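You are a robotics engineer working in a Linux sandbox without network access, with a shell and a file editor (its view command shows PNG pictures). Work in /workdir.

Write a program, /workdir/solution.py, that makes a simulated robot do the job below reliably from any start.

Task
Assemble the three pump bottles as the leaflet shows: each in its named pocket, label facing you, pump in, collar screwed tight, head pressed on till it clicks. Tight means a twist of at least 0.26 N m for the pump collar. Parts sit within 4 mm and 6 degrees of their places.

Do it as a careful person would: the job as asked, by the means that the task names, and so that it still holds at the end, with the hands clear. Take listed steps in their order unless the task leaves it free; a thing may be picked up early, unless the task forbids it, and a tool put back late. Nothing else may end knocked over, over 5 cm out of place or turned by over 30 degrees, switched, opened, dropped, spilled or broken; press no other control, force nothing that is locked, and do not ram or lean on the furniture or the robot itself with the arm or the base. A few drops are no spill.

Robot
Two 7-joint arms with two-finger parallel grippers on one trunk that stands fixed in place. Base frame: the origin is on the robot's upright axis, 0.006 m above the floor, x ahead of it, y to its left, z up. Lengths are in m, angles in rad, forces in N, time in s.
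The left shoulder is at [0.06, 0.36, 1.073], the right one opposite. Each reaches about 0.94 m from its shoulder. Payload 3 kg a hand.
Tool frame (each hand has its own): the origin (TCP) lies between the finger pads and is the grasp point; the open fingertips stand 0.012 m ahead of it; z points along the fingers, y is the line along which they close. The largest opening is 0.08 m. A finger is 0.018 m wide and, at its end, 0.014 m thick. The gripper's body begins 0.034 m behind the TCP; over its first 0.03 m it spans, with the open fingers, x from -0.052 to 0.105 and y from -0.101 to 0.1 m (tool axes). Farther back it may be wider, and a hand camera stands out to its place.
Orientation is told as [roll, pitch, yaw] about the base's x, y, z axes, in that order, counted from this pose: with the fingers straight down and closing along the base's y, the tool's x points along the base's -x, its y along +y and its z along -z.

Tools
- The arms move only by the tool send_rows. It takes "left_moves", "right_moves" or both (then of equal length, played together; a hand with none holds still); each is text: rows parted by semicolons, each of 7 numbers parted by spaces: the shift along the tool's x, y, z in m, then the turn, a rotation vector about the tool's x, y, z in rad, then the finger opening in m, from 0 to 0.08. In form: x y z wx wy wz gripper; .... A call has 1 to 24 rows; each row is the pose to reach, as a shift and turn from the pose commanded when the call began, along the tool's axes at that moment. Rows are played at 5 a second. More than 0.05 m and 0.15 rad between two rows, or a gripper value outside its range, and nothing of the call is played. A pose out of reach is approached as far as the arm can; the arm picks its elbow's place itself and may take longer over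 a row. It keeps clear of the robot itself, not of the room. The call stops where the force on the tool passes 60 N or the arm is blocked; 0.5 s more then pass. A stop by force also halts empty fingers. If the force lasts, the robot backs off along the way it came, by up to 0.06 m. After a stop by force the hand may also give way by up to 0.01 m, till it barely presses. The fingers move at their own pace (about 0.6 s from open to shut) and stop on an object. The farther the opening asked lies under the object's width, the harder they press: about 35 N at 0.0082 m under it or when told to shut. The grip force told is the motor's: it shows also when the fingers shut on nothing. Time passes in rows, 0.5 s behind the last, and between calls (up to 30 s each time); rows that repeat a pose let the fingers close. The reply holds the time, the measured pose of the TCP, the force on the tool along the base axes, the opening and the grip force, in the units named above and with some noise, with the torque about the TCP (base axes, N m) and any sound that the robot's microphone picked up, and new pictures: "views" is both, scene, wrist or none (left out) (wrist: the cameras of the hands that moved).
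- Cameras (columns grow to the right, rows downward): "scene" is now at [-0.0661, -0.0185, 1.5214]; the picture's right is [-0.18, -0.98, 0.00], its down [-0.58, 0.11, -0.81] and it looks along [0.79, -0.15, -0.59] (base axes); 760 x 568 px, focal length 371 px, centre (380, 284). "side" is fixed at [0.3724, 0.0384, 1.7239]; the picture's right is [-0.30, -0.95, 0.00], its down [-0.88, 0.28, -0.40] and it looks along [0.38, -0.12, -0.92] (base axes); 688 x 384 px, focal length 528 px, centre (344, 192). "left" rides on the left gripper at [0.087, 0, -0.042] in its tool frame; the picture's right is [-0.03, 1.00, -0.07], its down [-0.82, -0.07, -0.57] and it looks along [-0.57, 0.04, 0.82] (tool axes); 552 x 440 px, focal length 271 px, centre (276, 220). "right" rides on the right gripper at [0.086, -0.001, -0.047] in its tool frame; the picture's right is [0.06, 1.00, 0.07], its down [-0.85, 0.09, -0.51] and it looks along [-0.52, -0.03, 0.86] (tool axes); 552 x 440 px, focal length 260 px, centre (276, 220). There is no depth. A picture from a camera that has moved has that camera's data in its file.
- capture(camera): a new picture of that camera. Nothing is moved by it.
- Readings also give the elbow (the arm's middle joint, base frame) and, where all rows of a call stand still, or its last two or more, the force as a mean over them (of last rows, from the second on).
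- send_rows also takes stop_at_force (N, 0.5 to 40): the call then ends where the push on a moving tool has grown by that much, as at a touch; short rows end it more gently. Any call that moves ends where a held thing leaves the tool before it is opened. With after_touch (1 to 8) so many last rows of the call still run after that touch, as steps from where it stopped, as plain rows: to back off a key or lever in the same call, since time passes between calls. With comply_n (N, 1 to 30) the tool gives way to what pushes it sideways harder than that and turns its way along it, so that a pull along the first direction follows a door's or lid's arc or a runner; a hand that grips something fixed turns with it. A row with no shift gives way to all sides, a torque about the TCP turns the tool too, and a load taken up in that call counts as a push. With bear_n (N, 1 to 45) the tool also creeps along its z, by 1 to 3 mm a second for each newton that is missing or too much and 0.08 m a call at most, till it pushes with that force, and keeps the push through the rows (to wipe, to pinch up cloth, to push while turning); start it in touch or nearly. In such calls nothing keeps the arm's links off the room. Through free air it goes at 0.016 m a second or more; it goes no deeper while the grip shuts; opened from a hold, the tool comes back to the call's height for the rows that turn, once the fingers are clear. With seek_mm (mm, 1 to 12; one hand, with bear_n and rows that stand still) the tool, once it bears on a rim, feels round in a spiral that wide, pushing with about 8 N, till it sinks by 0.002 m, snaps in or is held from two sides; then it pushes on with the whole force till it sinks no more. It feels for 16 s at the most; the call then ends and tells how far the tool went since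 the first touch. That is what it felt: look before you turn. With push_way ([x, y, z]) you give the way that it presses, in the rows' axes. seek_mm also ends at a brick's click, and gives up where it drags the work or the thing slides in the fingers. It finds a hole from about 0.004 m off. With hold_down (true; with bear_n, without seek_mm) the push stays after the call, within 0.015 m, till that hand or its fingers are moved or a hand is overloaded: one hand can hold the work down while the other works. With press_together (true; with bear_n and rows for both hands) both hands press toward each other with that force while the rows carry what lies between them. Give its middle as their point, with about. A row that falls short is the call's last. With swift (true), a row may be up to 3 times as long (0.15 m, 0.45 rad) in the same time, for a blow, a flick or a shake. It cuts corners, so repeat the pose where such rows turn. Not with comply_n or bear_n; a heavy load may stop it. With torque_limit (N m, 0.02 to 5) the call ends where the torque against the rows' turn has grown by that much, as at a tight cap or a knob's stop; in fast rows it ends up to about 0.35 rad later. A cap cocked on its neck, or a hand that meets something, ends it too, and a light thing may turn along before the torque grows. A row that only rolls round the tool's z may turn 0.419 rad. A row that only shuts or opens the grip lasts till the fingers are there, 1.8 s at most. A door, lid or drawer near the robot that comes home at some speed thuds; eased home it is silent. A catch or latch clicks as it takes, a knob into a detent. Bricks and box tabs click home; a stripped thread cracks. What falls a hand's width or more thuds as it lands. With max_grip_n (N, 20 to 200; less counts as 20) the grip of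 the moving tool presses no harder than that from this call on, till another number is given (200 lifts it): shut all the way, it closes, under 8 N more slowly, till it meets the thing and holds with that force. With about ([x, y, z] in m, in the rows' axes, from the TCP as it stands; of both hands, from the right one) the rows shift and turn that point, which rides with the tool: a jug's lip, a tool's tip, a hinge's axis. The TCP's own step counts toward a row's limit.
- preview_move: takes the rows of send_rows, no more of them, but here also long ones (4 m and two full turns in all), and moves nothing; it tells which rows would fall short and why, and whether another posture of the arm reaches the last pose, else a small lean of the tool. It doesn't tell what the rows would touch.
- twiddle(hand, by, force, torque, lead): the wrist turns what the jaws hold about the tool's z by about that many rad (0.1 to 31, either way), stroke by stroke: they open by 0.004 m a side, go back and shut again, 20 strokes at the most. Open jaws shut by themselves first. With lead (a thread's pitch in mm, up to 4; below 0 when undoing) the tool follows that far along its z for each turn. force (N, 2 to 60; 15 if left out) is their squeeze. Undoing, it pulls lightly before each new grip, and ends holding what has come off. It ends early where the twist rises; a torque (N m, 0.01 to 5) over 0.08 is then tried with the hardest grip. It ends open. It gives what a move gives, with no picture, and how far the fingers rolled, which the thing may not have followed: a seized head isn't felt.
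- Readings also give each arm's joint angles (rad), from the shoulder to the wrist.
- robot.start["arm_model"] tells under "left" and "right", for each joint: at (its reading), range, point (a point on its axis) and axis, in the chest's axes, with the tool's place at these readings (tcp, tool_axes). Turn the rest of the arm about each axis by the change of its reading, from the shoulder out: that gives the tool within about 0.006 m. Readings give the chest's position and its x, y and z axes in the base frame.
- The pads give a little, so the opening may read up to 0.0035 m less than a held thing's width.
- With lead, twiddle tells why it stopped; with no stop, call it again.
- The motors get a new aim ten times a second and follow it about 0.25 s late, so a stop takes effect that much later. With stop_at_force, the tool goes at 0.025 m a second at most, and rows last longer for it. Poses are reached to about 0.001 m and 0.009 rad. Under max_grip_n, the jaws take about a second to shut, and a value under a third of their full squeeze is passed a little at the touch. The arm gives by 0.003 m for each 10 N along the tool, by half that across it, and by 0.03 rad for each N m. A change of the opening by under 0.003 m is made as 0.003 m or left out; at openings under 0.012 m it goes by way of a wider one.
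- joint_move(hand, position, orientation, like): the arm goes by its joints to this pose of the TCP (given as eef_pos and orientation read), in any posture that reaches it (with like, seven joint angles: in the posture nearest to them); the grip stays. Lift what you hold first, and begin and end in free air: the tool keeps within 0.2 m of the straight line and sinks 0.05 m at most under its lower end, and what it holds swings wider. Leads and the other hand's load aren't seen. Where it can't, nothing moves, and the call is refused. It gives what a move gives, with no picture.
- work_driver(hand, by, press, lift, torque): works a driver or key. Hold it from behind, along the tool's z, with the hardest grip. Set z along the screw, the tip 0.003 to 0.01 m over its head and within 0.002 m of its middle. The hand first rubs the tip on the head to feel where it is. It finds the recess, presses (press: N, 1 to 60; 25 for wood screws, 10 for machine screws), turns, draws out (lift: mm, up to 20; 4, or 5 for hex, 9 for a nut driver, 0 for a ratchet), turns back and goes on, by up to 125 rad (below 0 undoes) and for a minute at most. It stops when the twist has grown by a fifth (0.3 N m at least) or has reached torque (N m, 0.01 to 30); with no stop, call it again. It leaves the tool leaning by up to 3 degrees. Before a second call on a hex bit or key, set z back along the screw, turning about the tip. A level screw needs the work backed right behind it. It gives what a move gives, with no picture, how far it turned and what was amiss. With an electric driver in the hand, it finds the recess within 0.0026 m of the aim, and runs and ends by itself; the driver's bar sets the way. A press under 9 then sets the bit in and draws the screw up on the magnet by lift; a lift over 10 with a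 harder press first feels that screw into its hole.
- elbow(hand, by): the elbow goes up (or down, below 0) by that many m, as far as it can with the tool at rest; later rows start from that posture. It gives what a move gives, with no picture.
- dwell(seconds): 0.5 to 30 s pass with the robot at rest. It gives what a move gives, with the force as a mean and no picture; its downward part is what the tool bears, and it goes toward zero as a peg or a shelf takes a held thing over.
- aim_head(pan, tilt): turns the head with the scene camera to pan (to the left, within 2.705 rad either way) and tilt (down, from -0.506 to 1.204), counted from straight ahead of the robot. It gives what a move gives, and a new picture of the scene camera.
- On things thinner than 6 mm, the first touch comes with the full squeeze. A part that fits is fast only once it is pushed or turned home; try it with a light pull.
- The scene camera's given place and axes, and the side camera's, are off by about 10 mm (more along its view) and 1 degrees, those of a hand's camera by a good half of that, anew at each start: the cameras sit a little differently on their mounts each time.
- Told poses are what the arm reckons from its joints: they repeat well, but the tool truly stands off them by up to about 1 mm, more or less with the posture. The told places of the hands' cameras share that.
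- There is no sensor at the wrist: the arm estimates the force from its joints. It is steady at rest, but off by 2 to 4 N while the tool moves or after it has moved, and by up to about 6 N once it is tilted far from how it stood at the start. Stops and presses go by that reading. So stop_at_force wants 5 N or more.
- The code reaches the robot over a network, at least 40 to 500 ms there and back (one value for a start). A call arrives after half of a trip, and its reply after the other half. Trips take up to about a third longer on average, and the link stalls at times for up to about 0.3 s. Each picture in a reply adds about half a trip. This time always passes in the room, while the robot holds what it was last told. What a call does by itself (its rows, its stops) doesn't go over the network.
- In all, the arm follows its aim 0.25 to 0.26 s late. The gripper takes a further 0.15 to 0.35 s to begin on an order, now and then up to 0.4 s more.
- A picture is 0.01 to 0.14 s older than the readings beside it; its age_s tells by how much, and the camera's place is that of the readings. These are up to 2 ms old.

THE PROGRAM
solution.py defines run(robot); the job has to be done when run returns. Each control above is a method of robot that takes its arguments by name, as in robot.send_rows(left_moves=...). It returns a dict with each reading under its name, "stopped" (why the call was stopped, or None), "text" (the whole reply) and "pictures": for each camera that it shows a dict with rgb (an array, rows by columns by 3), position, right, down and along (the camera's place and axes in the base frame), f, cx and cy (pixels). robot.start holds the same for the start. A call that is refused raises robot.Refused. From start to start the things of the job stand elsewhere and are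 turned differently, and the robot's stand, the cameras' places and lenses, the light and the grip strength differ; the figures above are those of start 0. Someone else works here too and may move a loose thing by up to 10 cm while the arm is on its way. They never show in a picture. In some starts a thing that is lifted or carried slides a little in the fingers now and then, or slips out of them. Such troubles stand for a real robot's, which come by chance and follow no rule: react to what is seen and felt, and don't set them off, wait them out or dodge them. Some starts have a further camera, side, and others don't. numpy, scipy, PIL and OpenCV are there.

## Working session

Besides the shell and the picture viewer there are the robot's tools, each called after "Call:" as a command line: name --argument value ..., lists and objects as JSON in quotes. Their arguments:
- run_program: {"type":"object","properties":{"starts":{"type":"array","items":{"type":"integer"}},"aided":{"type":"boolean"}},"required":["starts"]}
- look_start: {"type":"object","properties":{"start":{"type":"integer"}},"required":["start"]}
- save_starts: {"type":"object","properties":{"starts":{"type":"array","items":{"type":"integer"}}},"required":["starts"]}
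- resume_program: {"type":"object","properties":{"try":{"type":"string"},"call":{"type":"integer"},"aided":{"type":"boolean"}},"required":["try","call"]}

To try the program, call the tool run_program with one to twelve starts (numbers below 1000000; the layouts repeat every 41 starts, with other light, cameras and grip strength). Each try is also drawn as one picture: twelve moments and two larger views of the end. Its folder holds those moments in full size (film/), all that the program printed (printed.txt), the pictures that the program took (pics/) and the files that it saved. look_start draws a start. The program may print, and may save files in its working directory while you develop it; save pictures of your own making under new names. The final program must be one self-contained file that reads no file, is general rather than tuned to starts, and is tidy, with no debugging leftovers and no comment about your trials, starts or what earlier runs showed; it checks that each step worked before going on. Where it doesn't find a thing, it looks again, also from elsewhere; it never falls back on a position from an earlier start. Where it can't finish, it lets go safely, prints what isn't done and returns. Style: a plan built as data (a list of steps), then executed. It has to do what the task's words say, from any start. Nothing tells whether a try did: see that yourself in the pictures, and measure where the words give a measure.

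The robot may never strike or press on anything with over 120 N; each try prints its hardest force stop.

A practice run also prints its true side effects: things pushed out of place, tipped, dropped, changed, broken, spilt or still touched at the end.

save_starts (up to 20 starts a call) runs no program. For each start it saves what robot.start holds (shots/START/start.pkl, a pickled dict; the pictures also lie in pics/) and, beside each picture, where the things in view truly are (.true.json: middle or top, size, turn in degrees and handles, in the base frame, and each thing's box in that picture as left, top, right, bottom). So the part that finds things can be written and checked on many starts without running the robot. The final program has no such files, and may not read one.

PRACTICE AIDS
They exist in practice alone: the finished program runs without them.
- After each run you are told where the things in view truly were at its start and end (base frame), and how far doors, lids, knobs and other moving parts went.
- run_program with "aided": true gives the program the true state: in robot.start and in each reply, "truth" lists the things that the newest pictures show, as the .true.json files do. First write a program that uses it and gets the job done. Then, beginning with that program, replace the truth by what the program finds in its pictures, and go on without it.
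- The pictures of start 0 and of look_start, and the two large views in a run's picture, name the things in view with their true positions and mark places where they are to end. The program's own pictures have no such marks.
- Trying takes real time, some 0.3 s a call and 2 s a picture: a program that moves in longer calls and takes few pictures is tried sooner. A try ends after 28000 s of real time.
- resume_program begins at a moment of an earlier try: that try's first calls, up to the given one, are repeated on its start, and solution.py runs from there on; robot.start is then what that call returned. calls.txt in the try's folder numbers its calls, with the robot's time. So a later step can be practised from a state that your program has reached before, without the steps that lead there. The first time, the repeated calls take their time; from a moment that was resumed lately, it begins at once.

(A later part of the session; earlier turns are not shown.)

```bash
cd /workdir && cat src/50_plan.py
```

```text
# ---------------------------------------------------------------- choosing grips, ways and places

FACING_ROBOT = -np.pi / 2
HOVER = 0.07
LEANS = (0, 0.1, -0.1, 0.2, -0.2, 0.3, -0.3, 0.4, -0.4)
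MAKESHIFT_LEANS = (*LEANS, -0.55, -0.7, -0.85)
SLANTS = (0, 0.6, -0.6)
MOST_STRAIN, AWKWARD = 0.95, 6.0


@dataclass(frozen=True)
class Hold:
    """Where the fingers take a part: the tool's pose in the part's frame, and the width there.

    A makeshift hold only serves to set the part down somewhere else.
    """
    tool: np.ndarray
    width: float
    cost: float = 0.0
    makeshift: bool = False

    def leaning(self, lean):
        return self.tool @ pose(turn=-lean * Y)


@dataclass(frozen=True)
class Handling:
    """How a part is held, how far it rises to come free, and how far it sinks to its seat."""
    holds: list
    spare_opening: float
    lift: float
    entry: float
    lean_cost: float
    slants: tuple = (0,)
    proud: float = 0.004


def head_holds(head):
    """A head goes onto its stem held across its cap.

    As a makeshift it is carried across its body, by its spout or end to end, and rolled about its spout.
    """
    size, endwise = head.scale, np.pi / 2 + np.linspace(-0.36, 0.36, 5)
    height = lowest(head.pose, size * HEAD.points) + LOWEST_GRIP
    flat = inverse(head.pose) @ upright(*head.to_base((0, 0.0025, 0.014))[:2], height, heading_of(head.pose))
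    holds = [Hold(flat @ tool_pose(-out * size * Y, side * np.pi / 2 + skew), width * size, cost, True)
             for out, width, cost, skews in ((0, HEAD_WIDTH, 0.3, (0, 0.3, -0.3) if head.lying else ()),
                                             (0, HEAD_WIDTH + 0.003, 0.7, (0.6, -0.6)),
                                             (0, HEAD_WIDTH + 0.003, 1.2, (0.77, -0.77)),
                                             (0.031, SPOUT_WIDTH, 1 + head.lying, (0,)),
                                             (0.0155, HEAD_LENGTH, 1 + 2 * head.lying, endwise))
             for side in SIDES for skew in skews]
    if not head.lying:
        return [Hold(tool_pose(height * Z, side * np.pi / 2 + skew), HEAD_WIDTH * size, cost + abs(skew) + (side < 0))
                for height, cost in ((HEAD_GRIP * size, 0), (0.011 * size + 0.0135, 1))
                for side in SIDES for skew in (0, 0.25, -0.25, 0.5, -0.5)] + holds
    for side, (out, height, width, leans) in itertools.product(SIDES, (
            (0.013, HEAD_GRIP, HEAD_LENGTH, (0.75, -1.15)), (0, -0.0045, SKIRT_WIDTH, (2.3, -2.6)))):
        at = side * (LOWEST_GRIP - HEAD_WIDTH * size / 2), -out * size, height * size
        holds += [Hold(pose(turn=side * SPOUT_DROOP * Z) @ tool_pose(at, np.pi * (side * lean > 0), lean),
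                       width * size, 1, True) for lean in leans]
    return holds


def handling_of(part):
    size = part.scale
    if part.shape is HOLDER:
        height = HOLDER_TOP * size - 0.008
        walls = [Hold(tool_pose((0, side * 0.0363 * size, height), yaw), 0.0193 * size)
                 for side in SIDES for yaw in (0, np.pi)]
        dividers = [Hold(tool_pose((side * POCKET_PITCH * size / 2, 0, height), way * np.pi / 2), 0.0307 * size)
                    for side in SIDES for way in SIDES]
        return Handling(walls + dividers, 0.02, 0.035, 0.035, 1.5, proud=0.012)
    if part.shape is PUMP:
        length = TUBE_LENGTH * size + 0.012
        holds = [Hold(tool_pose(PUMP_GRIP * Z, yaw), 0.0132 * size) for yaw in ALL_ROUND]
        return Handling(holds, 0.02, length, length, 6, proud=0.007)
    if part.shape is COLLAR:
        holds = [Hold(tool_pose(height * Z, yaw), COLLAR_WIDTH * size, cost)
                 for height, cost in ((LOWEST_GRIP, 0), (0.011 * size + 0.0135, 2)) for yaw in ALL_ROUND]
        return Handling(holds, 0.009, 0, (STEM_TOP + COLLAR_LOOSE) * size + 0.008, 3, SLANTS, 0.007)
    if part.shape is HEAD:
        spare, lean_cost = (0.014, 1) if part.lying else (0.009, 3)
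        return Handling(head_holds(part), spare, 0, HEAD_DEPTH * size + 0.008, lean_cost, SLANTS, 0.011)
    entry = (HOLDER_TOP - POCKET_FLOOR) * size + 0.012
    if part.lying:
        holds = [Hold(tool_pose(size * (height * Z - 0.012 * np.sign(lean) * level(yaw)), yaw, lean), 0.052 * size, 0, True)
                 for height, leans in ((0.088, (0.8, -1.15)), (0.06, (1.6, -1.6)), (0.03, (1.6, -1.6)))
                 for lean in leans for yaw in ALL_ROUND[::6]]
        return Handling(holds, 0.02, HOVER, entry, 2)
    holds = [Hold(tool_pose((BOTTLE_TOP * size + 0.001) * Z, yaw), NECK_WIDTH * size) for yaw in NECK_FLATS]
    return Handling(holds, 0.02, 0.04, entry, 5)


@dataclass
class Seat:
    """Where a part belongs: a pose in the frame of its support, or in the base frame."""
    support: Thing
    offset: np.ndarray

    @property
    def pose(self):
        return self.support.pose @ self.offset if self.support else self.offset


@dataclass
class Transfer:
    """A way to bring a part to its seat: tool is the grip in the part's frame, path the hand's way out from it."""
    cost: float
    arm: Arm
    tool: np.ndarray
    width: float
    opening: float
    way: np.ndarray
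    path: list
    origin: Seat
    seat: Seat = None
    tries: int = 0


def strain_cost(strain):
    return np.where(strain > MOST_STRAIN, np.inf, strain ** 2)


def gap_cost(gap):
    return np.where(gap < 0, np.inf, 3 * ramp(gap, 0.012, 0) ** 3 + 3 * ramp(gap, 0.003, 0))


def path_cost(bench, arm, path, opening, ignored):
    cost = strain_cost(arm.strain(np.array(path)).max())
    if np.isinf(cost) or not bench.within_span(path[0]):
        return np.inf
    aside = abs(wrap(arm.attitude(path[0])[1] - arm.bearing(path[0][:3, 3])))
    return float(cost + 0.05 * aside + gap_cost(bench.clearance(path, opening, ignored).min()))


def rising(tool, height, way=Z, step=0.025):
    return [shifted(tool, part * way) for part in np.linspace(0, height, int(height / step) + 2)]


def stays_above(part, frames, tool):
    """Whether a hand with this grip stays above the foot of the part, in each of these poses of the part."""
    return lowest(frames @ tool, HAND_CORNERS) > lowest(frames, part.scale * part.shape.points) + 0.001


def goes_around(part, tool, opening):
    """Whether the open fingers are clear of the part itself and of its ground."""
    points = carry(inverse(tool), part.scale * part.shape.points)
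    return stays_above(part, part.pose, tool) and all(
        finger.distance(points).min() > 0.0008 for finger in fingers_at(round(opening, 3)))


def picks(bench, arm, part, lean, ignored, makeshift=False):
    """The ways in which a hand with this lean can take a part from where it is."""
    handling = handling_of(part)
    for hold in handling.holds:
        tool, opening = hold.leaning(lean), hold.width + handling.spare_opening
        grip = part.pose @ tool
        usable = makeshift and goes_around(part, tool, opening) if hold.makeshift else lean in LEANS
        if not usable or np.isinf(path_cost(bench, arm, [grip], opening, ignored)):
            continue
        options, doubt = [], 2 * sum(norm(turn_of(inverse(tool) @ failed)) < 0.25 for failed in part.failed_grips)
        for slant in handling.slants:
            way = unit(Z + slant * np.cross(grip[:3, 1], Z))
            path = rising(grip, max(HOVER, handling.lift), way, 0.004 if slant else 0.025)
            path += rising(path[-1], 0.05)[1:] if slant else []
            cost = path_cost(bench, arm, path, opening, ignored) + 0.3 * abs(slant) + doubt
            options.append(Transfer(cost + hold.cost + handling.lean_cost * abs(lean), arm, tool, hold.width,
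                                    opening, way, path, Seat(None, part.pose)))
            if cost < 0.3:
                break
        best = min(options, key=lambda option: option.cost)
        if np.isfinite(best.cost):
            yield best


def plan_transfer(bench, arms, part, seat):
    """The easiest way to bring a part onto a seat, or None."""
    handling, ignored = handling_of(part), [part, seat.support]
    if seat.support not in (None, bench.holder):
        ignored += bench.load(seat.support)
    best, place_costs = None, {}
    for lean, arm in itertools.product(MAKESHIFT_LEANS, arms):
        if best and best.cost < handling.lean_cost * abs(lean):
            break
        for pick in picks(bench, arm, part, lean, (part,), seat.support is None):
            for turn in (0,) if part.shape.period else ALL_ROUND:
                tool = seat.pose @ pose(turn=turn * Z) @ pick.tool
                key = arm, tuple(np.round(tool, 4).flat)
                if key not in place_costs:
                    path = rising(tool, handling.entry if seat.support else 2 * HOVER)
                    fits = seat.support or stays_above(part, seat.pose, pick.tool)
                    place_costs[key] = path_cost(bench, arm, path, pick.opening, ignored) if fits else np.inf
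                if pick.cost + place_costs[key] < (best.cost if best else np.inf):
                    best = replace(pick, cost=pick.cost + place_costs[key],
                                   seat=Seat(seat.support, seat.offset @ pose(turn=turn * Z)))
    return best


def transfer_cost(bench, arms, part, seat):
    return getattr(plan_transfer(bench, arms, part, seat), "cost", np.inf)


def can_go_on(bench, arms, part, stop, seat):
    """Whether a part could easily be brought to its seat from another pose."""
    actual, part.pose = part.pose, stop
    easy = transfer_cost(bench, arms, part, seat) < 4
    part.pose = actual
    return easy


def free_spots(bench, part, radius):
    """Points on the table or on a tray where there is room for a part, the handiest first."""
    on_tray = [(x, y, TRAY_FLOOR) for x in np.linspace(-0.07, 0.07, 5) for y in (-0.06, -0.03)[:1 + part.lying]]
    spots = np.vstack([GROUND[::12, ::12][bench.room[::12, ::12] > 0.045] + bench.table * Z, bench.bottle_spots,
                       bench.tray.to_base(on_tray)])
    spots = spots[bench.free_radius(spots, part) > radius]
    return spots[np.argsort(norm(spots - part.at) + spots[:, 0] - np.minimum(norm(spots - bench.holder.at), 0.25))]


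def plan_stopover(bench, arms, part, seat):
    """A place where a standing part can be set down and taken anew, or None."""
    spots = free_spots(bench, part, 0.044)[:10]
    transfers = (plan_transfer(bench, arms, part, Seat(None, upright(*spot, yaw_of(seat.pose) + turn)))
                 for turn in (0, 1.6, -1.6, 3.1, 0.8, -0.8, 2.4, -2.4) for spot in spots)
    useful = (each for each in transfers if each and can_go_on(bench, arms, part, each.seat.pose, seat))
    best = min(itertools.islice(useful, 5), key=lambda transfer: transfer.cost, default=None)
    return best and best.seat


def grip_costs(bench, arms, part, frames):
    """For each grip of each hand, how hard it is to take or to leave a part in each of these poses."""
    handling, costs = handling_of(part), {}
    for hold, lean in itertools.product(handling.holds, MAKESHIFT_LEANS):
        tool = hold.leaning(lean)
        paths = np.array(rising(frames @ tool, 2 * HOVER, step=0.05))
        cost = np.array([strain_cost(arm.strain(paths).max(axis=0)) for arm in arms])
        gaps = np.where(np.isfinite(cost).any(axis=0) & stays_above(part, frames, tool), 1.0, -1.0)
        for poses in paths:
            gaps[gaps > 0] = np.minimum(gaps[gaps > 0], bench.clearance(
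                poses[gaps > 0], hold.width + handling.spare_opening, (part,)))
        costs.update({(arm, tool.tobytes()): row for arm, row in zip(arms, cost + gap_cost(gaps) + hold.cost / 2)})
    return costs


def plan_righting(bench, arms, part):
    """The first place in the easiest chain of regrips that stands a lying part up, or None.

    A head may be let go a little short of a stance; it falls the last bit.
    """
    turns = [0 * Z, *(rolled(0.2, 1.3, np.pi / 2, 1.85) + [np.pi * Y] if part.shape is HEAD else part.shape.falls)]
    stances = [stance for stance in map(part.fallen, turns)
               if tilt_of(stance) + angle_between(stance[2, :3], part.pose[2, :3]) < tilt_of(part.pose) + 0.3]
    stops = np.array([upright(*spot, yaw) @ stance for stance in stances for spot in free_spots(
        bench, part, norm(carry(stance, part.scale * part.shape.points)[:, :2]).max() + 0.007)[:12]
                      for yaw in ALL_ROUND[::2]])
    costs = grip_costs(bench, arms, part, stops)
    table = np.array(list(costs.values()))
    to_go = np.array([5 * tilt_of(stop) if tilt_of(stop) < 0.7 else np.inf for stop in stops])
    for _ in range(3):
        to_go = np.minimum(to_go, 5 + np.min(table + np.min(table + to_go, axis=1)[:, None], axis=0))
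    total = to_go + np.min([pick.cost + costs[arm, pick.tool.tobytes()] for arm in arms for lean in MAKESHIFT_LEANS
                            for pick in picks(bench, arm, part, lean, (part,), True)], axis=0, initial=np.inf)
    seats = (Seat(None, stops[index]) for index in np.argsort(total)[:20] if np.isfinite(total[index]))
    return next((seat for seat in seats if plan_transfer(bench, arms, part, seat)), None)


def plan_rake(bench, arm, pump_pose, collar, goal):
    """Tool poses that put the tip of a held pump into a collar, draw it to a point and come out."""
    pump, options = Thing("pump", PUMP, pump_pose, bench.scale), []
    for turn, lean in itertools.product((0, 0.25, -0.25, 0.5, -0.5), (0.45, 0.6, 0.75)):
        tool = tool_pose((0, 0, 0), yaw_of(bench.tray.pose) + np.pi / 2 + turn, lean)
        axis, near_tip = (tool @ pump_pose)[:3, 2], carry(tool @ pump_pose, (0.009 - TUBE_LENGTH * bench.scale) * Z)
        corners = [shifted(tool, at + 0.0155 * bench.scale * Z - near_tip + out * axis)
                   for at, out in ((goal, 0.04), (collar.at, 0.02), (collar.at, 0), (goal, 0), (goal, 0.04))]
        path = np.array(arm.lines(corners, 0.02))
        gap = bench.clearance(path, 0.013, (collar, arm.held), pump).min()
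        options.append((strain_cost(arm.strain(path).max()) + gap_cost(gap) + 2 * (1 - axis[2]) + abs(turn), corners))
    cost, corners = min(options, key=lambda option: option[0])
    if np.isinf(cost):
        raise OutOfReach(f"not even a tube reaches the {collar.name}")
    return corners


def rake_goal(bench, arms, collar, seat):
    """The nearest point on the tray to which a collar can slide and from which it can be taken."""
    goals = bench.tray.to_base([(x, y, TRAY_FLOOR) for x in np.linspace(-0.08, 0.08, 9) for y in (-0.005, -0.025)])
    ways = collar.at + np.linspace(0.2, 1, 9)[:, None, None] * (goals - collar.at)
    tightness = ramp(np.min([bench.free_radius(points, collar) for points in ways], axis=0), 0.025, 0)
    for goal in goals[np.argsort(norm(goals - collar.at) + tightness)]:
        if can_go_on(bench, arms, collar, pose(goal), seat):
            return goal
    raise OutOfReach(f"there is no better place for the {collar.name}")


def reach_cost(arm, points, lean_cost):
    """How hard it is for an arm to work at each of these points."""
    return np.min([strain_cost(arm.strain(np.array([tool_pose(at, arm.bearing(at), lean) for at in points])))
                   + lean_cost * lean for lean in (0, 0.1, 0.2, 0.3)], axis=0)


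def crowding_cost(bench, arm, part, feet):
    """How hard it is to pick a part up when a bottle stands at each of these points."""
    ignored = [thing for thing in bench.things if thing is part or bench.tray not in (thing, thing.rests_on)]
    heights, radii = bench.scale * np.array([(0.05, 0.085, 0.13, 0.16), (0.03, 0.03, 0.018, 0.018)])
    column = feet[:, None] + heights[:, None] * Z
    costs = np.full(len(feet), 5.0)
    for pick in (pick for lean in LEANS[:7] for pick in picks(bench, arm, part, lean, ignored)):
        open_ = costs > pick.cost
        own = np.array([carry(inverse(tool), column[open_]) for tool in pick.path])
        gaps = np.min([prism.distance(own) - radii for prism in HAND_BODY], axis=(0, 1, 3))
        costs[open_] = np.minimum(costs[open_], pick.cost + gap_cost(gaps))
    return costs


def holder_places(bench, left, right):
    """Poses on the bare table in which the holder faces the robot, the handiest first."""
    holder = bench.holder
    outline = holder.scale * HOLDER.points[::5]
    places, costs = [], []
    for yaw in FACING_ROBOT + np.array([0, 0.06, -0.06, 0.12, -0.12, 0.24, -0.24, 0.5, -0.5, 0.8, -0.8]):
        if places and abs(yaw - FACING_ROBOT) > 0.3:
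            break
        centres = GROUND[::2][bench.room[::2] > 0.045] + bench.table * Z
        centres = centres[np.all([norm(centres - arm.shoulder) < 0.92 for arm in (left, right)], axis=0)]
        room = bench.room[ground_cells(centres[:, None] + carry(pose(turn=yaw * Z), outline))].min(axis=1)
        places += [upright(*centre, yaw) for centre in centres[room > 0]]
        costs.extend(3 * abs(yaw - FACING_ROBOT) + 0.025 / room[room > 0])
    if abs(wrap(yaw_of(holder.pose) - FACING_ROBOT)) < 0.1:
        places, costs = places + [holder.pose], costs + [0.3]
    if not places:
        return []
    feet = np.array([carry(place, holder.scale * POCKET_PITCH * np.outer(ROW, X)) for place in places])
    spots, index = np.unique(np.round(feet.reshape(-1, 3) / 0.008) * 0.008, axis=0, return_inverse=True)
    index = index.reshape(-1, 3)
    reach = reach_cost(left, spots + 0.17 * bench.scale * Z, 5) + reach_cost(right, spots + 0.27 * bench.scale * Z, 8)
    costs = costs + np.minimum(reach, 6)[index].sum(axis=1)
    for part in bench.things:
        if part.shape in (COLLAR, HEAD):
            costs += crowding_cost(bench, right, part, spots)[index].max(axis=1)
    return [places[each] for each in np.argsort(costs)]


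def within_reach(arm, tool):
    """The tool pose, drawn toward the shoulder as far as it has to be."""
    inward = -level(arm.bearing(tool[:3, 3]))
    return next((each for each in rising(tool, 0.15, inward) if arm.strain(each) < MOST_STRAIN), tool)


def way_out(bench, arm):
    """The direction in which a hand can rise: slanting, if the rack is above it."""
    others = [thing for thing in bench.things if thing is not bench.tray]
    return max((unit(Z + slant * np.cross(arm.pose[:3, 1], Z)) for slant in SLANTS),
               key=lambda way: min(0, *bench.clearance(rising(arm.pose, HOVER, way)[1:], arm.width, others)))


def route(bench, arm, goal):
    """Corners of a clear way for the hand and its load to a pose, as low as it can be."""
    start = arm.pose

    def gap(*corners):
        path = [corners[0]] + arm.lines(corners, 0.02, 0.14)
        if arm.strain(np.array(path)).max() > max(1, arm.strain(start) + 0.02):
            return -1
        return bench.clearance_of(arm, path)

    ample = min(0.008, gap(start), gap(goal)) - 0.002
    heights = np.arange(min(start[2, 3], goal[2, 3]), max(start[2, 3], goal[2, 3], bench.table + 0.4) + 0.05, 0.02)
    for least, height in itertools.product((ample, min(ample, 0) - 0.001), heights):
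        up, over = (within_reach(arm, shifted(end, (height - end[2, 3]) * Z)) if height > end[2, 3] else end
                    for end in (start, goal))
        detours = [[], [tool_pose(end[:3, 3], arm.attitude(end)[1]) for end in (up, over)]]
        if arm.held is bench.holder:
            detours += [[shifted(over, up[:3, 3] - over[:3, 3])], [shifted(up, over[:3, 3] - up[:3, 3])]]
        for between in detours:
            if gap(up, *between, over) > 0.015 and min(gap(start, up), gap(over, goal)) > least:
                return [each for each in (up, *between, over) if each is not start and each is not goal] + [goal]
    raise Trouble(f"there is no clear way for the {arm.side} hand")


def vantages(bench, arm, target, distance, azimuth, pitch):
    """Poses from which a hand's camera looks at a point, nearest to the wished direction first."""
    mount = arm.mount
    for turn, nod in sorted(itertools.product((0, 0.25, -0.25, 0.5, -0.5), (0, 0.15, -0.15, 0.3, -0.3)), key=norm):
        along = np.sin(pitch + nod) * level(azimuth + turn) - np.cos(pitch + nod) * Z
        tool = tool_pose((0, 0, 0), azimuth + turn, pitch + nod - np.arctan2(-mount[0, 2], mount[2, 2]))
        tool = shifted(tool, target - distance * along - (tool @ mount)[:3, 3])
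        inside = tool[0, 3] > 0.33 and bench.within_span(tool)
        if inside and arm.strain(tool) < 0.7 and bench.clearance_of(arm, [tool]) > 0.02:
            yield np.hypot(turn, nod) + arm.strain(tool), tool
```

```bash
cd /workdir && cat src/10_geometry.py src/15_shapes.py src/16_parts.py; cat dev/z31.py dev/st.py; cat build.sh resume.sh
```

```text
"""Assemble three pump bottles in a stone holder.

The holder is set down with its name plates toward the robot. Then, as on the leaflet, come the
bottles, the pumps, the collars and the heads. Everything is found with the hand cameras, by
fitting the outlines of the parts to the pictures. Lengths are in m, angles in rad.
"""
import contextlib
import copy
import functools
import itertools
from dataclasses import dataclass, field, replace

import cv2
import numpy as np
from scipy import linalg, ndimage
from scipy.spatial.distance import cdist
from scipy.spatial.transform import Rotation


class Trouble(Exception):
    """A step did not work; it may be tried again."""


class OutOfReach(Trouble):
    """No hand can take a part from where it is."""


# ---------------------------------------------------------------- poses (4 x 4 matrices)

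X, Y, Z = np.eye(3)
ALL_ROUND = np.arange(24) * np.pi / 12


def pose(at=(0, 0, 0), turn=(0, 0, 0)):
    """The pose with this origin and this rotation vector."""
    result = np.eye(4)
    result[:3, :3] = cv2.Rodrigues(np.asarray(turn, float))[0]
    result[:3, 3] = at
    return result


def upright(x, y, z, yaw=0.0):
    return pose((x, y, z), yaw * Z)


def shifted(frame, by):
    return pose(by) @ frame


def inverse(frame):
    return np.linalg.inv(frame)


def carry(frame, points):
    return np.asarray(points) @ frame[:3, :3].T + frame[:3, 3]


def lowest(frames, points):
    """The height of the lowest of these points, carried by each pose."""
    return np.min(frames[..., 2, :3] @ points.T, axis=-1) + frames[..., 2, 3]


def turn_of(frame):
    return Rotation.from_matrix(frame[:3, :3]).as_rotvec()


def yaw_of(frame):
    return np.arctan2(frame[1, 0] - frame[0, 1], frame[0, 0] + frame[1, 1])


def heading_of(frame):
    """The yaw of a thing's front, however it is rolled."""
    return np.arctan2(-frame[0, 1], frame[1, 1])


def tilt_of(frame):
    return np.arccos(np.clip(frame[2, 2], -1, 1))


def apart(first, second):
    """Horizontal distance of two poses."""
    return np.hypot(*(first[:2, 3] - second[:2, 3]))


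def wrap(angle, period=2 * np.pi):
    return (angle + period / 2) % period - period / 2


def norm(vectors):
    return np.linalg.norm(vectors, axis=-1)


def unit(vectors):
    return vectors / np.maximum(norm(vectors), 1e-9)[..., None]


def dot(first, second):
    return np.sum(first * second, axis=-1)


def level(angle):
    """Horizontal unit vectors."""
    return np.stack([np.cos(angle), np.sin(angle), np.zeros_like(angle)], axis=-1)


def angle_between(first, second):
    return np.arctan2(norm(np.cross(first, second)), dot(first, second))


def swing(start, end):
    """The shortest rotation vector from one direction to another."""
    return unit(np.cross(start, end)) * angle_between(start, end)


FINGERS_DOWN = pose(turn=np.pi * Y)


def tool_pose(at, yaw=0.0, lean=0.0):
    """Fingers down at a point; a positive lean lowers the camera's side of the hand."""
    return pose(at, yaw * Z) @ pose(turn=-lean * Y) @ FINGERS_DOWN


# ---------------------------------------------------------------- shapes

PAINTS = ("plain", "black", "pale", "wood", "brass", "brown", "green", "blue")
EDGE = np.dtype([("point", float, 3), ("direction", float, 3), ("faces", float, (2, 3)), ("sharp", bool),
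                 ("rounding", float), ("margin", float), ("paint", int), ("length", float)])


class Prism:
    """An upright convex prism: its planes and points along its edges. Without a paint, it isn't looked for."""

    def __init__(self, outline, low, high, paint, rounding=0.0, creases=True):
        foot, top = (np.column_stack([outline, np.full(len(outline), z)]) for z in (low, high))
        following = np.roll(np.arange(len(outline)), -1)
        sides = unit(np.cross(foot[following] - foot, Z))
        self.rounding = rounding
        self.normals = np.vstack([sides, Z, -Z])
        self.offsets = np.append(dot(sides, foot), [high, -low]) + rounding
        self.centre = (foot + top).mean(axis=0) / 2
        self.radius = norm(top - self.centre).max() + rounding

        spacing = np.clip(self.radius / 8, 0.003, 0.008)
        margin = np.clip(0.4 * np.min(dot(sides, foot - self.centre) + rounding), self.radius / 14, 0.009)
        edges = []
        for this, then in enumerate(following):
            for start, end, face, sharp in ((foot[this], foot[then], -Z, creases),
                                            (top[this], top[then], Z, creases),
                                            (foot[then], top[then], sides[then], creases and len(outline) == 4)):
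                count = int(norm(end - start) / spacing + 0.8)
                edges += [(start + (end - start) * (index + 0.5) / count, unit(end - start), (sides[this], face),
                           sharp, rounding, margin, PAINTS.index(paint) if paint else -1, norm(end - start) / count)
                          for index in range(count)]
        self.edges = np.array(edges, EDGE)

    def moved(self, frame):
        other, turn = copy.deepcopy(self), frame[:3, :3].T
        other.centre, other.normals = carry(frame, self.centre), self.normals @ turn
        other.offsets += other.normals @ frame[:3, 3]
        other.edges["point"] = carry(frame, self.edges["point"])
        for name in ("direction", "faces"):
            other.edges[name] = self.edges[name] @ turn
        return other

    def distance(self, points):
        return np.max(points @ self.normals.T - self.offsets, axis=-1)

    def hides(self, eye, points):
        """Whether the lines from the eye to the points pass through the prism."""
        gap = self.normals @ eye - self.offsets + 0.0005 + 0.3 * self.rounding
        rate = (points - eye) @ self.normals.T + 1e-12
        cut = -gap / rate
        return np.max(np.where(rate < 0, cut, 0), axis=1) < np.min(np.where(rate > 0, cut, 1), axis=1, initial=1)


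def box(length, width, low, high, paint="plain", x=0.0, y=0.0, rounding=0.0):
    corners = np.array([(-1, -1), (1, -1), (1, 1), (-1, 1)]) * (length / 2 - rounding, width / 2 - rounding)
    return Prism(corners + (x, y), low + rounding, high - rounding, paint, rounding, high > low and not rounding)


def rod(radius, low, high, paint="plain"):
    return Prism(1.005 * radius * level(ALL_ROUND)[:, :2], low, high, paint, creases=paint != "black")


class Shape:
    """Prisms that make up a body; it looks the same after a turn by period, and can rest turned by its falls."""

    def __init__(self, *prisms, period=2 * np.pi, falls=()):
        self.prisms, self.period, self.falls = prisms, period, falls
        edges = np.concatenate([prism.edges for prism in prisms])
        self.edges = edges[edges["paint"] >= 0]
        points = edges["point"] + edges["rounding"][:, None] * edges["faces"].sum(axis=1)
        points = np.vstack([points + share * edges["length"][:, None] * edges["direction"]
                            for share in (-0.5, 0.5, -0.17, 0.17)])
        self.points = points[np.unique(np.round(points / 0.0025), axis=0, return_index=True)[1]]
        self.grain = max(np.percentile(self.edges["margin"], 60), 0.003)

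    def yaws(self):
        """Turns close enough to each other for one of them to match any picture."""
        step = 2 * self.grain / norm(self.points[:, :2]).max()
        return np.linspace(0, self.period, int(self.period / min(step, 0.2)) + 1, endpoint=False)


@dataclass(eq=False)
class Thing:
    name: str
    shape: Shape
    pose: np.ndarray = field(default_factory=pose)
    scale: float = 1.0
    rests_on: object = None
    agreement: float = 0.0
    lost: bool = False
    blank_sides: object = 0.0
    failed_grips: tuple = ()

    @property
    def kind(self):
        return self.name.split()[-1]

    @property
    def at(self):
        return self.pose[:3, 3]

    @property
    def lying(self):
        return bool(tilt_of(self.pose) > 0.7)

    def to_base(self, points):
        return carry(self.pose, self.scale * np.asarray(points))

    def to_own(self, points):
        return (points - self.at) @ self.pose[:3, :3] / self.scale

    def fallen(self, turn):
        """The pose in which the thing, turned so, touches the ground over the origin."""
        points = self.scale * carry(pose(turn=turn), self.shape.points)
        return pose(-np.append(points[:, :2].mean(axis=0), points[:, 2].min()), turn)

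    def stances(self):
        """The poses in which the thing can rest, the upright one first."""
        return [pose(), *map(self.fallen, self.shape.falls)]

    def joined(self, others):
        """This thing and others as one body."""
        prisms = [prism.moved(pose(self.to_own(other.at), turn_of(inverse(self.pose) @ other.pose)))
                  for other in others for prism in other.shape.prisms]
        return replace(self, shape=Shape(*self.shape.prisms, *prisms)) if others else self

    def hides(self, eye, points):
        eye, points = self.to_own(eye), self.to_own(points)
        rays = unit(points - eye)
        hidden = np.zeros(len(points), bool)
        for prism in self.shape.prisms:
            toward = prism.centre - eye
            near = (rays @ toward) ** 2 > toward @ toward - prism.radius ** 2
            if near.any():
                hidden[near] |= prism.hides(eye, points[near])
        return hidden

    def outline(self, eye):
        """The edges that face the eye, in the base frame; only those on the silhouette keep their paint."""
        edges = self.shape.edges
        rays = unit(self.to_own(eye) - edges["point"])
        facing = np.sum(dot(edges["faces"], rays[:, None]) > 0, axis=1)
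        across = np.cross(edges["direction"], rays)
        shown = ((facing == 1) | ((facing == 2) & edges["sharp"])) & (norm(across) > 0.15)
        edges, across = edges[shown], unit(across[shown])
        outward = np.sign(dot(across, edges["faces"].sum(axis=1)))[:, None]
        edges["point"] = self.to_base(edges["point"] + edges["rounding"][:, None] * outward * across)
        edges["direction"] = outward * edges["direction"] @ self.pose[:3, :3].T
        edges["paint"] *= facing[shown] == 1
        return edges[~self.hides(eye, edges["point"])]


# ---------------------------------------------------------------- the kit and the hand
# Nominal sizes; the kit's true scale is measured. A part's front is its -y.

POCKET_PITCH, POCKET_FLOOR, HOLDER_TOP = 0.084, 0.010, 0.036
BOTTLE_TOP, STEM_TOP, PUMP_GRIP, TUBE_LENGTH = 0.116, 0.036, 0.0175, 0.108
TRAY_FLOOR, RACK_LINE, RACK_TOP = 0.005, 0.065, 0.120
NECK_WIDTH, COLLAR_WIDTH, COLLAR_LOOSE, COLLAR_TIGHT, THREAD_PITCH = 0.0274, 0.036, 0.0054, 0.0123, 0.0033
NECK_FLATS = ALL_ROUND[1::2]
HEAD_WIDTH, HEAD_LENGTH, HEAD_GRIP, HEAD_TOP, HEAD_DEPTH = 0.025, 0.05, 0.019, 0.022, 0.0093
SKIRT_WIDTH, SPOUT_WIDTH, SPOUT_DROOP = 0.018, 0.008, 0.24
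FINGERTIP, LOWEST_GRIP = 0.012, 0.017
COLOURS = ("brown", "green", "blue")
ROW, SIDES = (-1, 0, 1), (-1, 1)


def rolled(*angles):
    """The turns of a head that has rolled to either side by these angles, its spout drooping to the ground."""
    return [turn_of(pose(turn=side * angle * Y) @ pose(turn=side * SPOUT_DROOP * Z))
            for angle in angles for side in SIDES]


HOLDER = Shape(box(0.2596, 0.0916, 0.0007, HOLDER_TOP, "pale"),
               *(box(0.0533, 0.0533, HOLDER_TOP, HOLDER_TOP, "black", x=place * POCKET_PITCH) for place in ROW),
               period=np.pi)
BOTTLES = {colour: Shape(box(0.052, 0.052, 0, 0.1, colour, rounding=0.006), rod(0.0137, 0.1, 0.1155),
                         rod(0.0091, BOTTLE_TOP, BOTTLE_TOP, "black"), period=np.pi / 2, falls=[np.pi / 2 * X])
           for colour in COLOURS}
SHOULDERS = np.array([(0.018 * x, 0.018 * y, z) for x in ROW for y in ROW for z in (0.09, 0.098)])
PUMP = Shape(rod(0.0024, -TUBE_LENGTH, -0.04), rod(0.0075, -0.032, 0), rod(0.0134, 0, 0.002, "pale"),
             rod(0.0066, 0.002, 0.0188, "black"), rod(0.0054, 0.018, 0.027, "black"),
             rod(0.0034, 0.026, 0.0352, "black"), period=0)
COLLAR = Shape(rod(0.018, 0, 0.017, "brass"), rod(0.0071, 0.017, 0.017, "black"), period=0)
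HEAD = Shape(rod(SKIRT_WIDTH / 2, 0.0005, 0.012, "black"), rod(HEAD_WIDTH / 2, 0.012, 0.0208, "black"),
             box(SPOUT_WIDTH, 0.026, 0.0142, 0.0212, "black", y=-0.025, rounding=0.0015),
             rod(0.011, HEAD_TOP, HEAD_TOP), rod(SKIRT_WIDTH / 2, 0, 0), rod(0.0044, 0.0005, 0.0005),
             falls=[0.46 * X, *rolled(1.3, np.pi / 2), np.pi * Y])
PUMP_TRAY = Shape(box(0.27, 0.23, 0.0135, 0.0135, "wood"), box(0.22, 0.04, 0.114, RACK_TOP, "wood", y=RACK_LINE),
                  *(box(0.008, 0.04, TRAY_FLOOR, 0.114, x=side * 0.106, y=RACK_LINE) for side in SIDES),
                  *(box(0.005, 0.23, 0, 0.016, None, x=side * 0.1325) for side in SIDES),
                  *(box(0.27, 0.005, 0, 0.016, None, y=side * 0.1125) for side in SIDES))

HAND_BODY = (box(0.044, 0.208, -0.100, -0.034), box(0.064, 0.07, -0.105, -0.06),
             box(0.032, 0.034, -0.080, -0.043, x=-0.036), box(0.04, 0.028, -0.085, -0.046, x=0.1),
             box(0.07, 0.028, -0.095, -0.070, x=0.055), box(0.06, 0.18, -0.135, -0.100),
             *(Prism(radius * level(np.arange(8) * np.pi / 4)[:, :2], low, high, "plain")
               for radius, low, high in ((0.048, -0.18, -0.105), (0.06, -0.27, -0.18))))
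HAND_CORNERS = np.array([(x, side * y, z) for side in SIDES for x, y, z in (
    (0.009, 0.03, 0.012), (-0.009, 0.03, 0.012), (0.022, 0.104, -0.034), (-0.022, 0.104, -0.034),
    (0.12, 0.014, -0.046), (-0.052, 0.017, -0.043), (0.055, 0.04, -0.27), (-0.055, 0.04, -0.27))])


@functools.lru_cache(maxsize=None)
def fingers_at(opening):
    return [box(width, thickness, low, high, y=side * (opening + thickness) / 2) for side in SIDES
            for width, thickness, low, high in ((0.018, 0.015, -0.008, 0.012), (0.021, 0.027, -0.034, -0.008))]
from st import *
run='079_start329'; J=state(run,20); B=J.bench; h=B.named('second head'); ims=[]
def table(h,V):
    others=[t for t in B.things if t is not h]; floor=B.tray.to_base(S.TRAY_FLOOR*S.Z)[2]; o=[]
    for stance in h.stances():
        stance=S.shifted(stance,S.carry(stance,h.scale*S.HEAD_GRIP*S.Z)*(-1,-1,0))
        poses=[S.upright(*h.to_base(S.HEAD_GRIP*S.Z)[:2],floor,S.heading_of(h.pose)+t)@stance for t in(0,.2,-.2)]
        o.append(max(x.agreement for x in [S.fitted(h,poses[0],V,others,S.STANDING),*S.search(h,V,others,poses,.012,S.STANDING,tries=1)]))
    return np.round(o,2)
for n in (84,87,89,92,94):
    v=view_at(run,J,n); print(n,table(h,[v])); v.rgb=np.uint8(255*(v.rgb/255)**.6); ims.append(overlay(S,v,[h],B.things,s=3,crop=h.at,size=(280,280)))
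grid(ims,5)
"""load a saved job state with the current source"""
from hd import *
import time
def state(run,n):
    d=rp.folder(run); start,log=pickle.load(open(d+'/log.pkl','rb'))
    call=int(re.search(r'== STEP %d .* after call (\d+)'%n,open(d+'/trace.txt').read())[1])
    replies=[r for nm,r in log if not isinstance(r,str)]
    reply=next((r for r in replies[:call][::-1] if 'left_eef_pos' in r),start)
    sh={'h':S.HOLDER,'p':S.PUMP,'c':S.COLLAR,'d':S.HEAD,'t':S.PUMP_TRAY,**S.BOTTLES,**vars(S)}
    class U(pickle.Unpickler):
        def persistent_load(s,k): return None if k=='robot' else reply if k=='reply' else sh[k]
    job=S.Job.__new__(S.Job); job.__dict__.update(U(open(f'{d}/state_{n:02d}.pkl','rb')).load()); return job
def put_arm(arm,p):
    e=S.Rotation.from_matrix((p@S.inverse(S.FINGERS_DOWN))[:3,:3]).as_euler('xyz')
    arm.reply={**arm.reply,arm.side+'_eef_pos':p[:3,3],arm.side+'_orientation':e}; arm.aim=p
def view_at(run,J,n):
    d=rp.folder(run); start,log=pickle.load(open(d+'/log.pkl','rb')); log=[x for x in log if not isinstance(x[1],str)]
    files=sorted((f for f in glob.glob(d+'/pics/*.png') if '/000_' not in f),key=lambda f:int(os.path.basename(f).split('_')[0]))
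    k=sum(len(r['pictures']) for _,r in log[:n-1]); (side,p),=log[n-1][1]['pictures'].items(); arm=getattr(J,side)
    arm.reply=next(r for nm,r in log[:n][::-1] if nm!='capture')
    rgb=cv2.imread(files[k])[...,::-1].copy(); v=S.View(arm,{**p,'rgb':rgb}); v.rgb=rgb; return v
import os
#!/bin/bash
cd /workdir; cat src/*.py > solution.py; [ "$1" = final ] || cat dev/trace.py >> solution.py; python -c "import solution"
#!/bin/bash
# resume.sh rundir from to
cd /workdir; ./build.sh; python - "$@" >> solution.py <<'PY'
import sys,zlib,base64
d,a,b=sys.argv[1:4]
print('_STATE=%r\n_FROM=%s;_TO=%s'%(base64.b64encode(zlib.compress(open(f'runs/{d}/state_{int(a):02d}.pkl','rb').read(),9)),a,b))
PY
grep "== STEP $2 " runs/$1/trace.txt; wc -c solution.py
```

```bash
cd /workdir && cat src/20_arm.py
```

```text
# ---------------------------------------------------------------- one arm

WIDE_OPEN, STEP_DOWN = 0.08, 0.02
ROWS_PER_CALL, ROWS_TO_NOTICE_SLIP = 24, 4
STILL = (np.zeros(3), np.zeros(3))


class Arm:
    """Moves one hand to poses in the base frame and knows what it can reach."""

    def __init__(self, robot, side):
        self.robot, self.side, self.reply = robot, side, robot.start
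        self.sign = 1 if side == "left" else -1
        self.home, self.gate = (tool_pose((ahead, 0.42 * self.sign, 1.1)) for ahead in (0.42, 0.56))
        self.opening = min(self.width, WIDE_OPEN)
        self.aim = self.pose
        self.held = self.held_pose = self.transfer = None
        self.wary = self.steadying = False

        model = robot.start["arm_model"][side]
        joints, tcp = np.array(model["point"]), np.array(model["tcp"])
        tool_z = np.array(model["tool_axes"])[2]
        self.shoulder = joints[0] + robot.start["chest position"]
        self.upper_arm = norm(joints[3] - joints[0])
        self.forearm = norm(joints[5] - joints[3])
        self.hand_length = (tcp - joints[5]) @ tool_z
        self.wrist_offset = norm(np.cross(tcp - joints[5], tool_z))
        self.roll_middle = self.sign * np.mean(model["range"][6])
        self.roll_span = np.ptp(model["range"][6]) / 2

        self.told_mount = inverse(self.pose) @ camera_pose(robot.start["pictures"][side])
        self.mount_error = np.zeros(6)
        self.balance = None

    def reading(self, name):
        return np.array(self.reply[f"{self.side}_{name}"], float)

    @property
    def pose(self):
        turn = Rotation.from_euler("xyz", self.reading("orientation")).as_rotvec()
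        return pose(self.reading("eef_pos"), turn) @ FINGERS_DOWN

    @property
    def width(self):
        return float(self.reading("width"))

    @property
    def twist(self):
        """The torque against a clockwise turn about the upright."""
        return self.reading("moment")[2]

    @property
    def clicked(self):
        return "snap" in str(self.reply.get("heard"))

    @property
    def mount(self):
        """The camera's pose in the tool frame."""
        return self.told_mount @ pose(self.mount_error[:3], self.mount_error[3:])

    def posture(self, poses):
        """For tool poses, elbow up: the span from shoulder to wrist, the forearm, and the roll from its middle."""
        tool_x, tool_y, tool_z, tcp = (poses[..., :3, column] for column in range(4))
        neck = tcp - self.hand_length * tool_z
        toward = self.shoulder - neck
        wrist = neck + self.wrist_offset * unit(toward - dot(toward, tool_z)[..., None] * tool_z)
        span = norm(wrist - self.shoulder)
        along = unit(wrist - self.shoulder)
        ahead = (span ** 2 + self.upper_arm ** 2 - self.forearm ** 2) / (2 * span)
        rise = np.sqrt(np.maximum(self.upper_arm ** 2 - ahead ** 2, 0))
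        elbow = self.shoulder + ahead[..., None] * along + rise[..., None] * unit(Z - along[..., 2:] * along)
        roll = np.arctan2(dot(elbow - neck, tool_y), dot(elbow - neck, tool_x))
        return span, neck - elbow, wrap(roll - self.roll_middle)

    def strain(self, poses):
        """How near tool poses are to the arm's limits: 0 is easy, over 1 impossible."""
        (span, forearm, roll), tool_z = self.posture(poses), poses[..., :3, 2]
        strains = [1 - (self.upper_arm + self.forearm - 0.004 - span) / 0.035,
                   1 - (span - 0.27) / 0.05,
                   1 - (self.roll_span - 0.25 - abs(roll)) / 0.6,
                   1 - (angle_between(forearm, tool_z) - 0.3) / 0.3,
                   1 - (2.0 - angle_between(np.cross(forearm, tool_z), np.cross(Z, forearm))) / 0.4,
                   1 - (1.3 - angle_between(tool_z, -Z)) / 0.4]
        return np.maximum(np.max(strains, axis=0), 0)

    def attitude(self, frame):
        """Split a tool pose into its tilt and its yaw, the yaw unwound into the wrist's range."""
        tilt = swing(-Z, frame[:3, 2])
        yaw = yaw_of(pose(turn=-tilt) @ frame @ inverse(FINGERS_DOWN))
        roughly = self.bearing(frame[:3, 3]) + self.roll_middle + self.posture(frame)[2]
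        return tilt, roughly + wrap(yaw - roughly)

    def bearing(self, at):
        return np.arctan2(at[1] - self.shoulder[1], at[0] - self.shoulder[0])

    def line(self, start, goal, step=0.04, turn=0.14):
        """Poses along a straight line, turning the way that the wrist allows."""
        (tilt0, yaw0), (tilt1, yaw1) = self.attitude(start), self.attitude(goal)
        shift = goal[:3, 3] - start[:3, 3]
        angle = np.hypot(abs(yaw1 - yaw0) + norm(np.cross(tilt0, tilt1)) / 2, norm(tilt1 - tilt0))
        count = max(1, int(np.ceil(max(norm(shift) / step, -shift[2] / STEP_DOWN, angle / turn))))
        return [pose(start[:3, 3] + part * shift, tilt0 + part * (tilt1 - tilt0))
                @ tool_pose((0, 0, 0), yaw0 + part * (yaw1 - yaw0))
                for part in np.arange(1, count + 1) / count]

    def lines(self, corners, step=0.04, turn=0.14):
        """Poses along straight lines, with a short rest at each corner."""
        return [each for start, goal in zip(corners, corners[1:])
                for each in (*self.line(start, goal, step, turn), goal)][:-1]

    def send(self, rows, **options):
        """Play rows of (shift, turn) in the tool's axes; returns why they stopped, or None."""
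        text = "; ".join(" ".join(f"{value:.5f}" for value in (*shift, *turn, self.opening))
                         for shift, turn in rows)
        try:
            self.reply = self.robot.send_rows(**{f"{self.side}_moves": text}, **options)
        except self.robot.Refused as refusal:
            raise Trouble(f"a move was refused ({refusal})") from refusal
        path = np.array([self.aim @ pose(*row) for row in (STILL, *rows)])
        self.follow_aim(pose(*rows[-1]), not self.reply["stopped"] and "bear_n" not in options)
        if self.held is not None:
            held = self.held
            held.pose = self.pose @ self.held_pose
            if self.width < 0.002 or self.reading("finger_force") < 3:
                reached = norm(path[:, :3, 3] - self.pose[:3, 3]).argmin()
                held.pose = path[max(reached - ROWS_TO_NOTICE_SLIP, 0)] @ self.held_pose
                self.held, held.lost = None, True
                raise Trouble(f"the {held.name} slipped out of the fingers")
        return self.reply["stopped"]

    def follow_aim(self, played, as_asked):
        """Keep an estimate of the commanded pose, from which the next rows count."""
        error = inverse(self.pose) @ self.aim @ played
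        trust = 0.6 * (as_asked and self.is_at(self.aim @ played))
        self.aim = self.pose @ pose(trust * ramp(norm(played[:3, 3]), 0.3, 0) * error[:3, 3], trust * turn_of(error))

    def play(self, poses, **options):
        while poses:
            back = inverse(self.aim)
            rows = [((back @ each)[:3, 3], turn_of(back @ each)) for each in poses[:ROWS_PER_CALL]]
            rows = rows[:1] + list(itertools.takewhile(lambda row: norm(row[1]) < 2.9, rows[1:]))
            poses = poses[len(rows):]
            stopped = self.send(rows, **options)
            if stopped:
                return stopped
        return None

    def is_at(self, goal, within=0.008):
        error = inverse(goal) @ self.pose
        return norm(error[:3, 3]) < within and norm(turn_of(error)) < 10 * within

    def move(self, *goals, step=0.04):
        """Go through free air by straight lines; once the hand has been stopped, slowly and by touch."""
        stopped = self.play(self.lines((self.pose, *goals), step), **({"stop_at_force": 15} if self.wary else {}))
        self.wary |= bool(stopped)
        if stopped or not self.is_at(goals[-1]):
            raise Trouble(f"the {self.side} hand did not get to its place ({stopped or 'it fell short'})")

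    def settle(self, goal):
        """Go to a pose nearby and take out what is left of the error."""
        for within in (0.0006, 0.0008, 0.001):
            if not self.is_at(goal, within):
                self.move(goal, step=0.01)

    def feel(self, goal, force=8, step=0.005):
        """Go toward a pose till the hand touches something; tells whether it did.

        The force estimate jumps as the arm sets off, so a light touch right at the start is tried again.
        """
        start = self.pose
        stopped = self.play(self.line(start, goal, step), stop_at_force=force)
        if stopped and force < 10 and self.is_at(start, 0.001):
            stopped = self.play(self.line(start, goal, step), stop_at_force=force)
        return bool(stopped)

    def reach(self, goal, name):
        """Bring the open fingers around a thing, by touch."""
        if all(self.feel(goal) and not self.is_at(goal, 0.002) for _ in range(2)):
            raise Trouble(f"the fingers met something on their way to the {name}")

    def hop(self, goal, height):
        """Rise to a height, and go across till the hand is over a pose."""
        self.move(*(shifted(each, (height - each[2, 3]) * Z) for each in (self.pose, goal)))

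    def seek(self):
        """Bear down lightly and feel round for a hole."""
        self.send([STILL] * 4, bear_n=6, seek_mm=4, push_way=(-self.pose[2, :3]).tolist())

    def shove(self, step):
        """Press down hard, slanting against the arm's outward give; tells whether a click was heard."""
        here = self.pose
        self.feel(shifted(here, -0.047 * (Z + 0.1 * level(self.bearing(here[:3, 3])))), 40, step)
        return self.clicked

    def roll_to(self, goal):
        """Turn the empty hand briskly about its own axis, and go on to a pose close by."""
        angle = self.attitude(self.aim)[1] - self.attitude(goal)[1]
        turns = np.linspace(0, angle, int(abs(angle) / 0.4) + 2)[1:]
        if self.play([self.aim @ pose(turn=turn * Z) for turn in turns] + [goal]) or not self.is_at(goal):
            raise Trouble(f"the {self.side} hand cannot turn back")

    def grip(self, width, name):
        self.opening = 0.0
        self.send([STILL])
        if not -0.006 < self.width - width < 0.003:
            raise Trouble(f"the fingers did not close on the {name}")

    def release(self):
        self.held, self.steadying, self.opening = None, False, self.opening or min(self.width + 0.026, WIDE_OPEN)
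        self.send([STILL])

    def fold(self):
        """Go home from the gate by the joints, so that the elbow does not swing out to the side."""
        in_one_plane = self.reading("joint angles") * (0, 1, 0, 1, 0, 1, 0)
        try:
            self.reply = self.robot.joint_move(hand=self.side, position=self.home[:3, 3].tolist(),
                                               orientation=[0.0, 0.0, 0.0], like=in_one_plane.tolist())
        except self.robot.Refused:
            self.move(self.home, step=0.01)
        self.aim = self.pose

    def keep_elbow_up(self):
        sag = self.shoulder[2] + 0.08 - self.reading("elbow")[2]
        if sag > 0 and self.strain(self.pose) < 0.2:
            self.reply = self.robot.elbow(hand=self.side, by=float(sag + 0.1))

    def picture(self):
        return View(self, self.robot.capture(camera=self.side)["pictures"][self.side])


def camera_pose(picture):
    axes = np.stack([picture["right"], picture["down"], picture["along"]], axis=1)
    return pose(picture["position"], Rotation.from_matrix(axes).as_rotvec())
```

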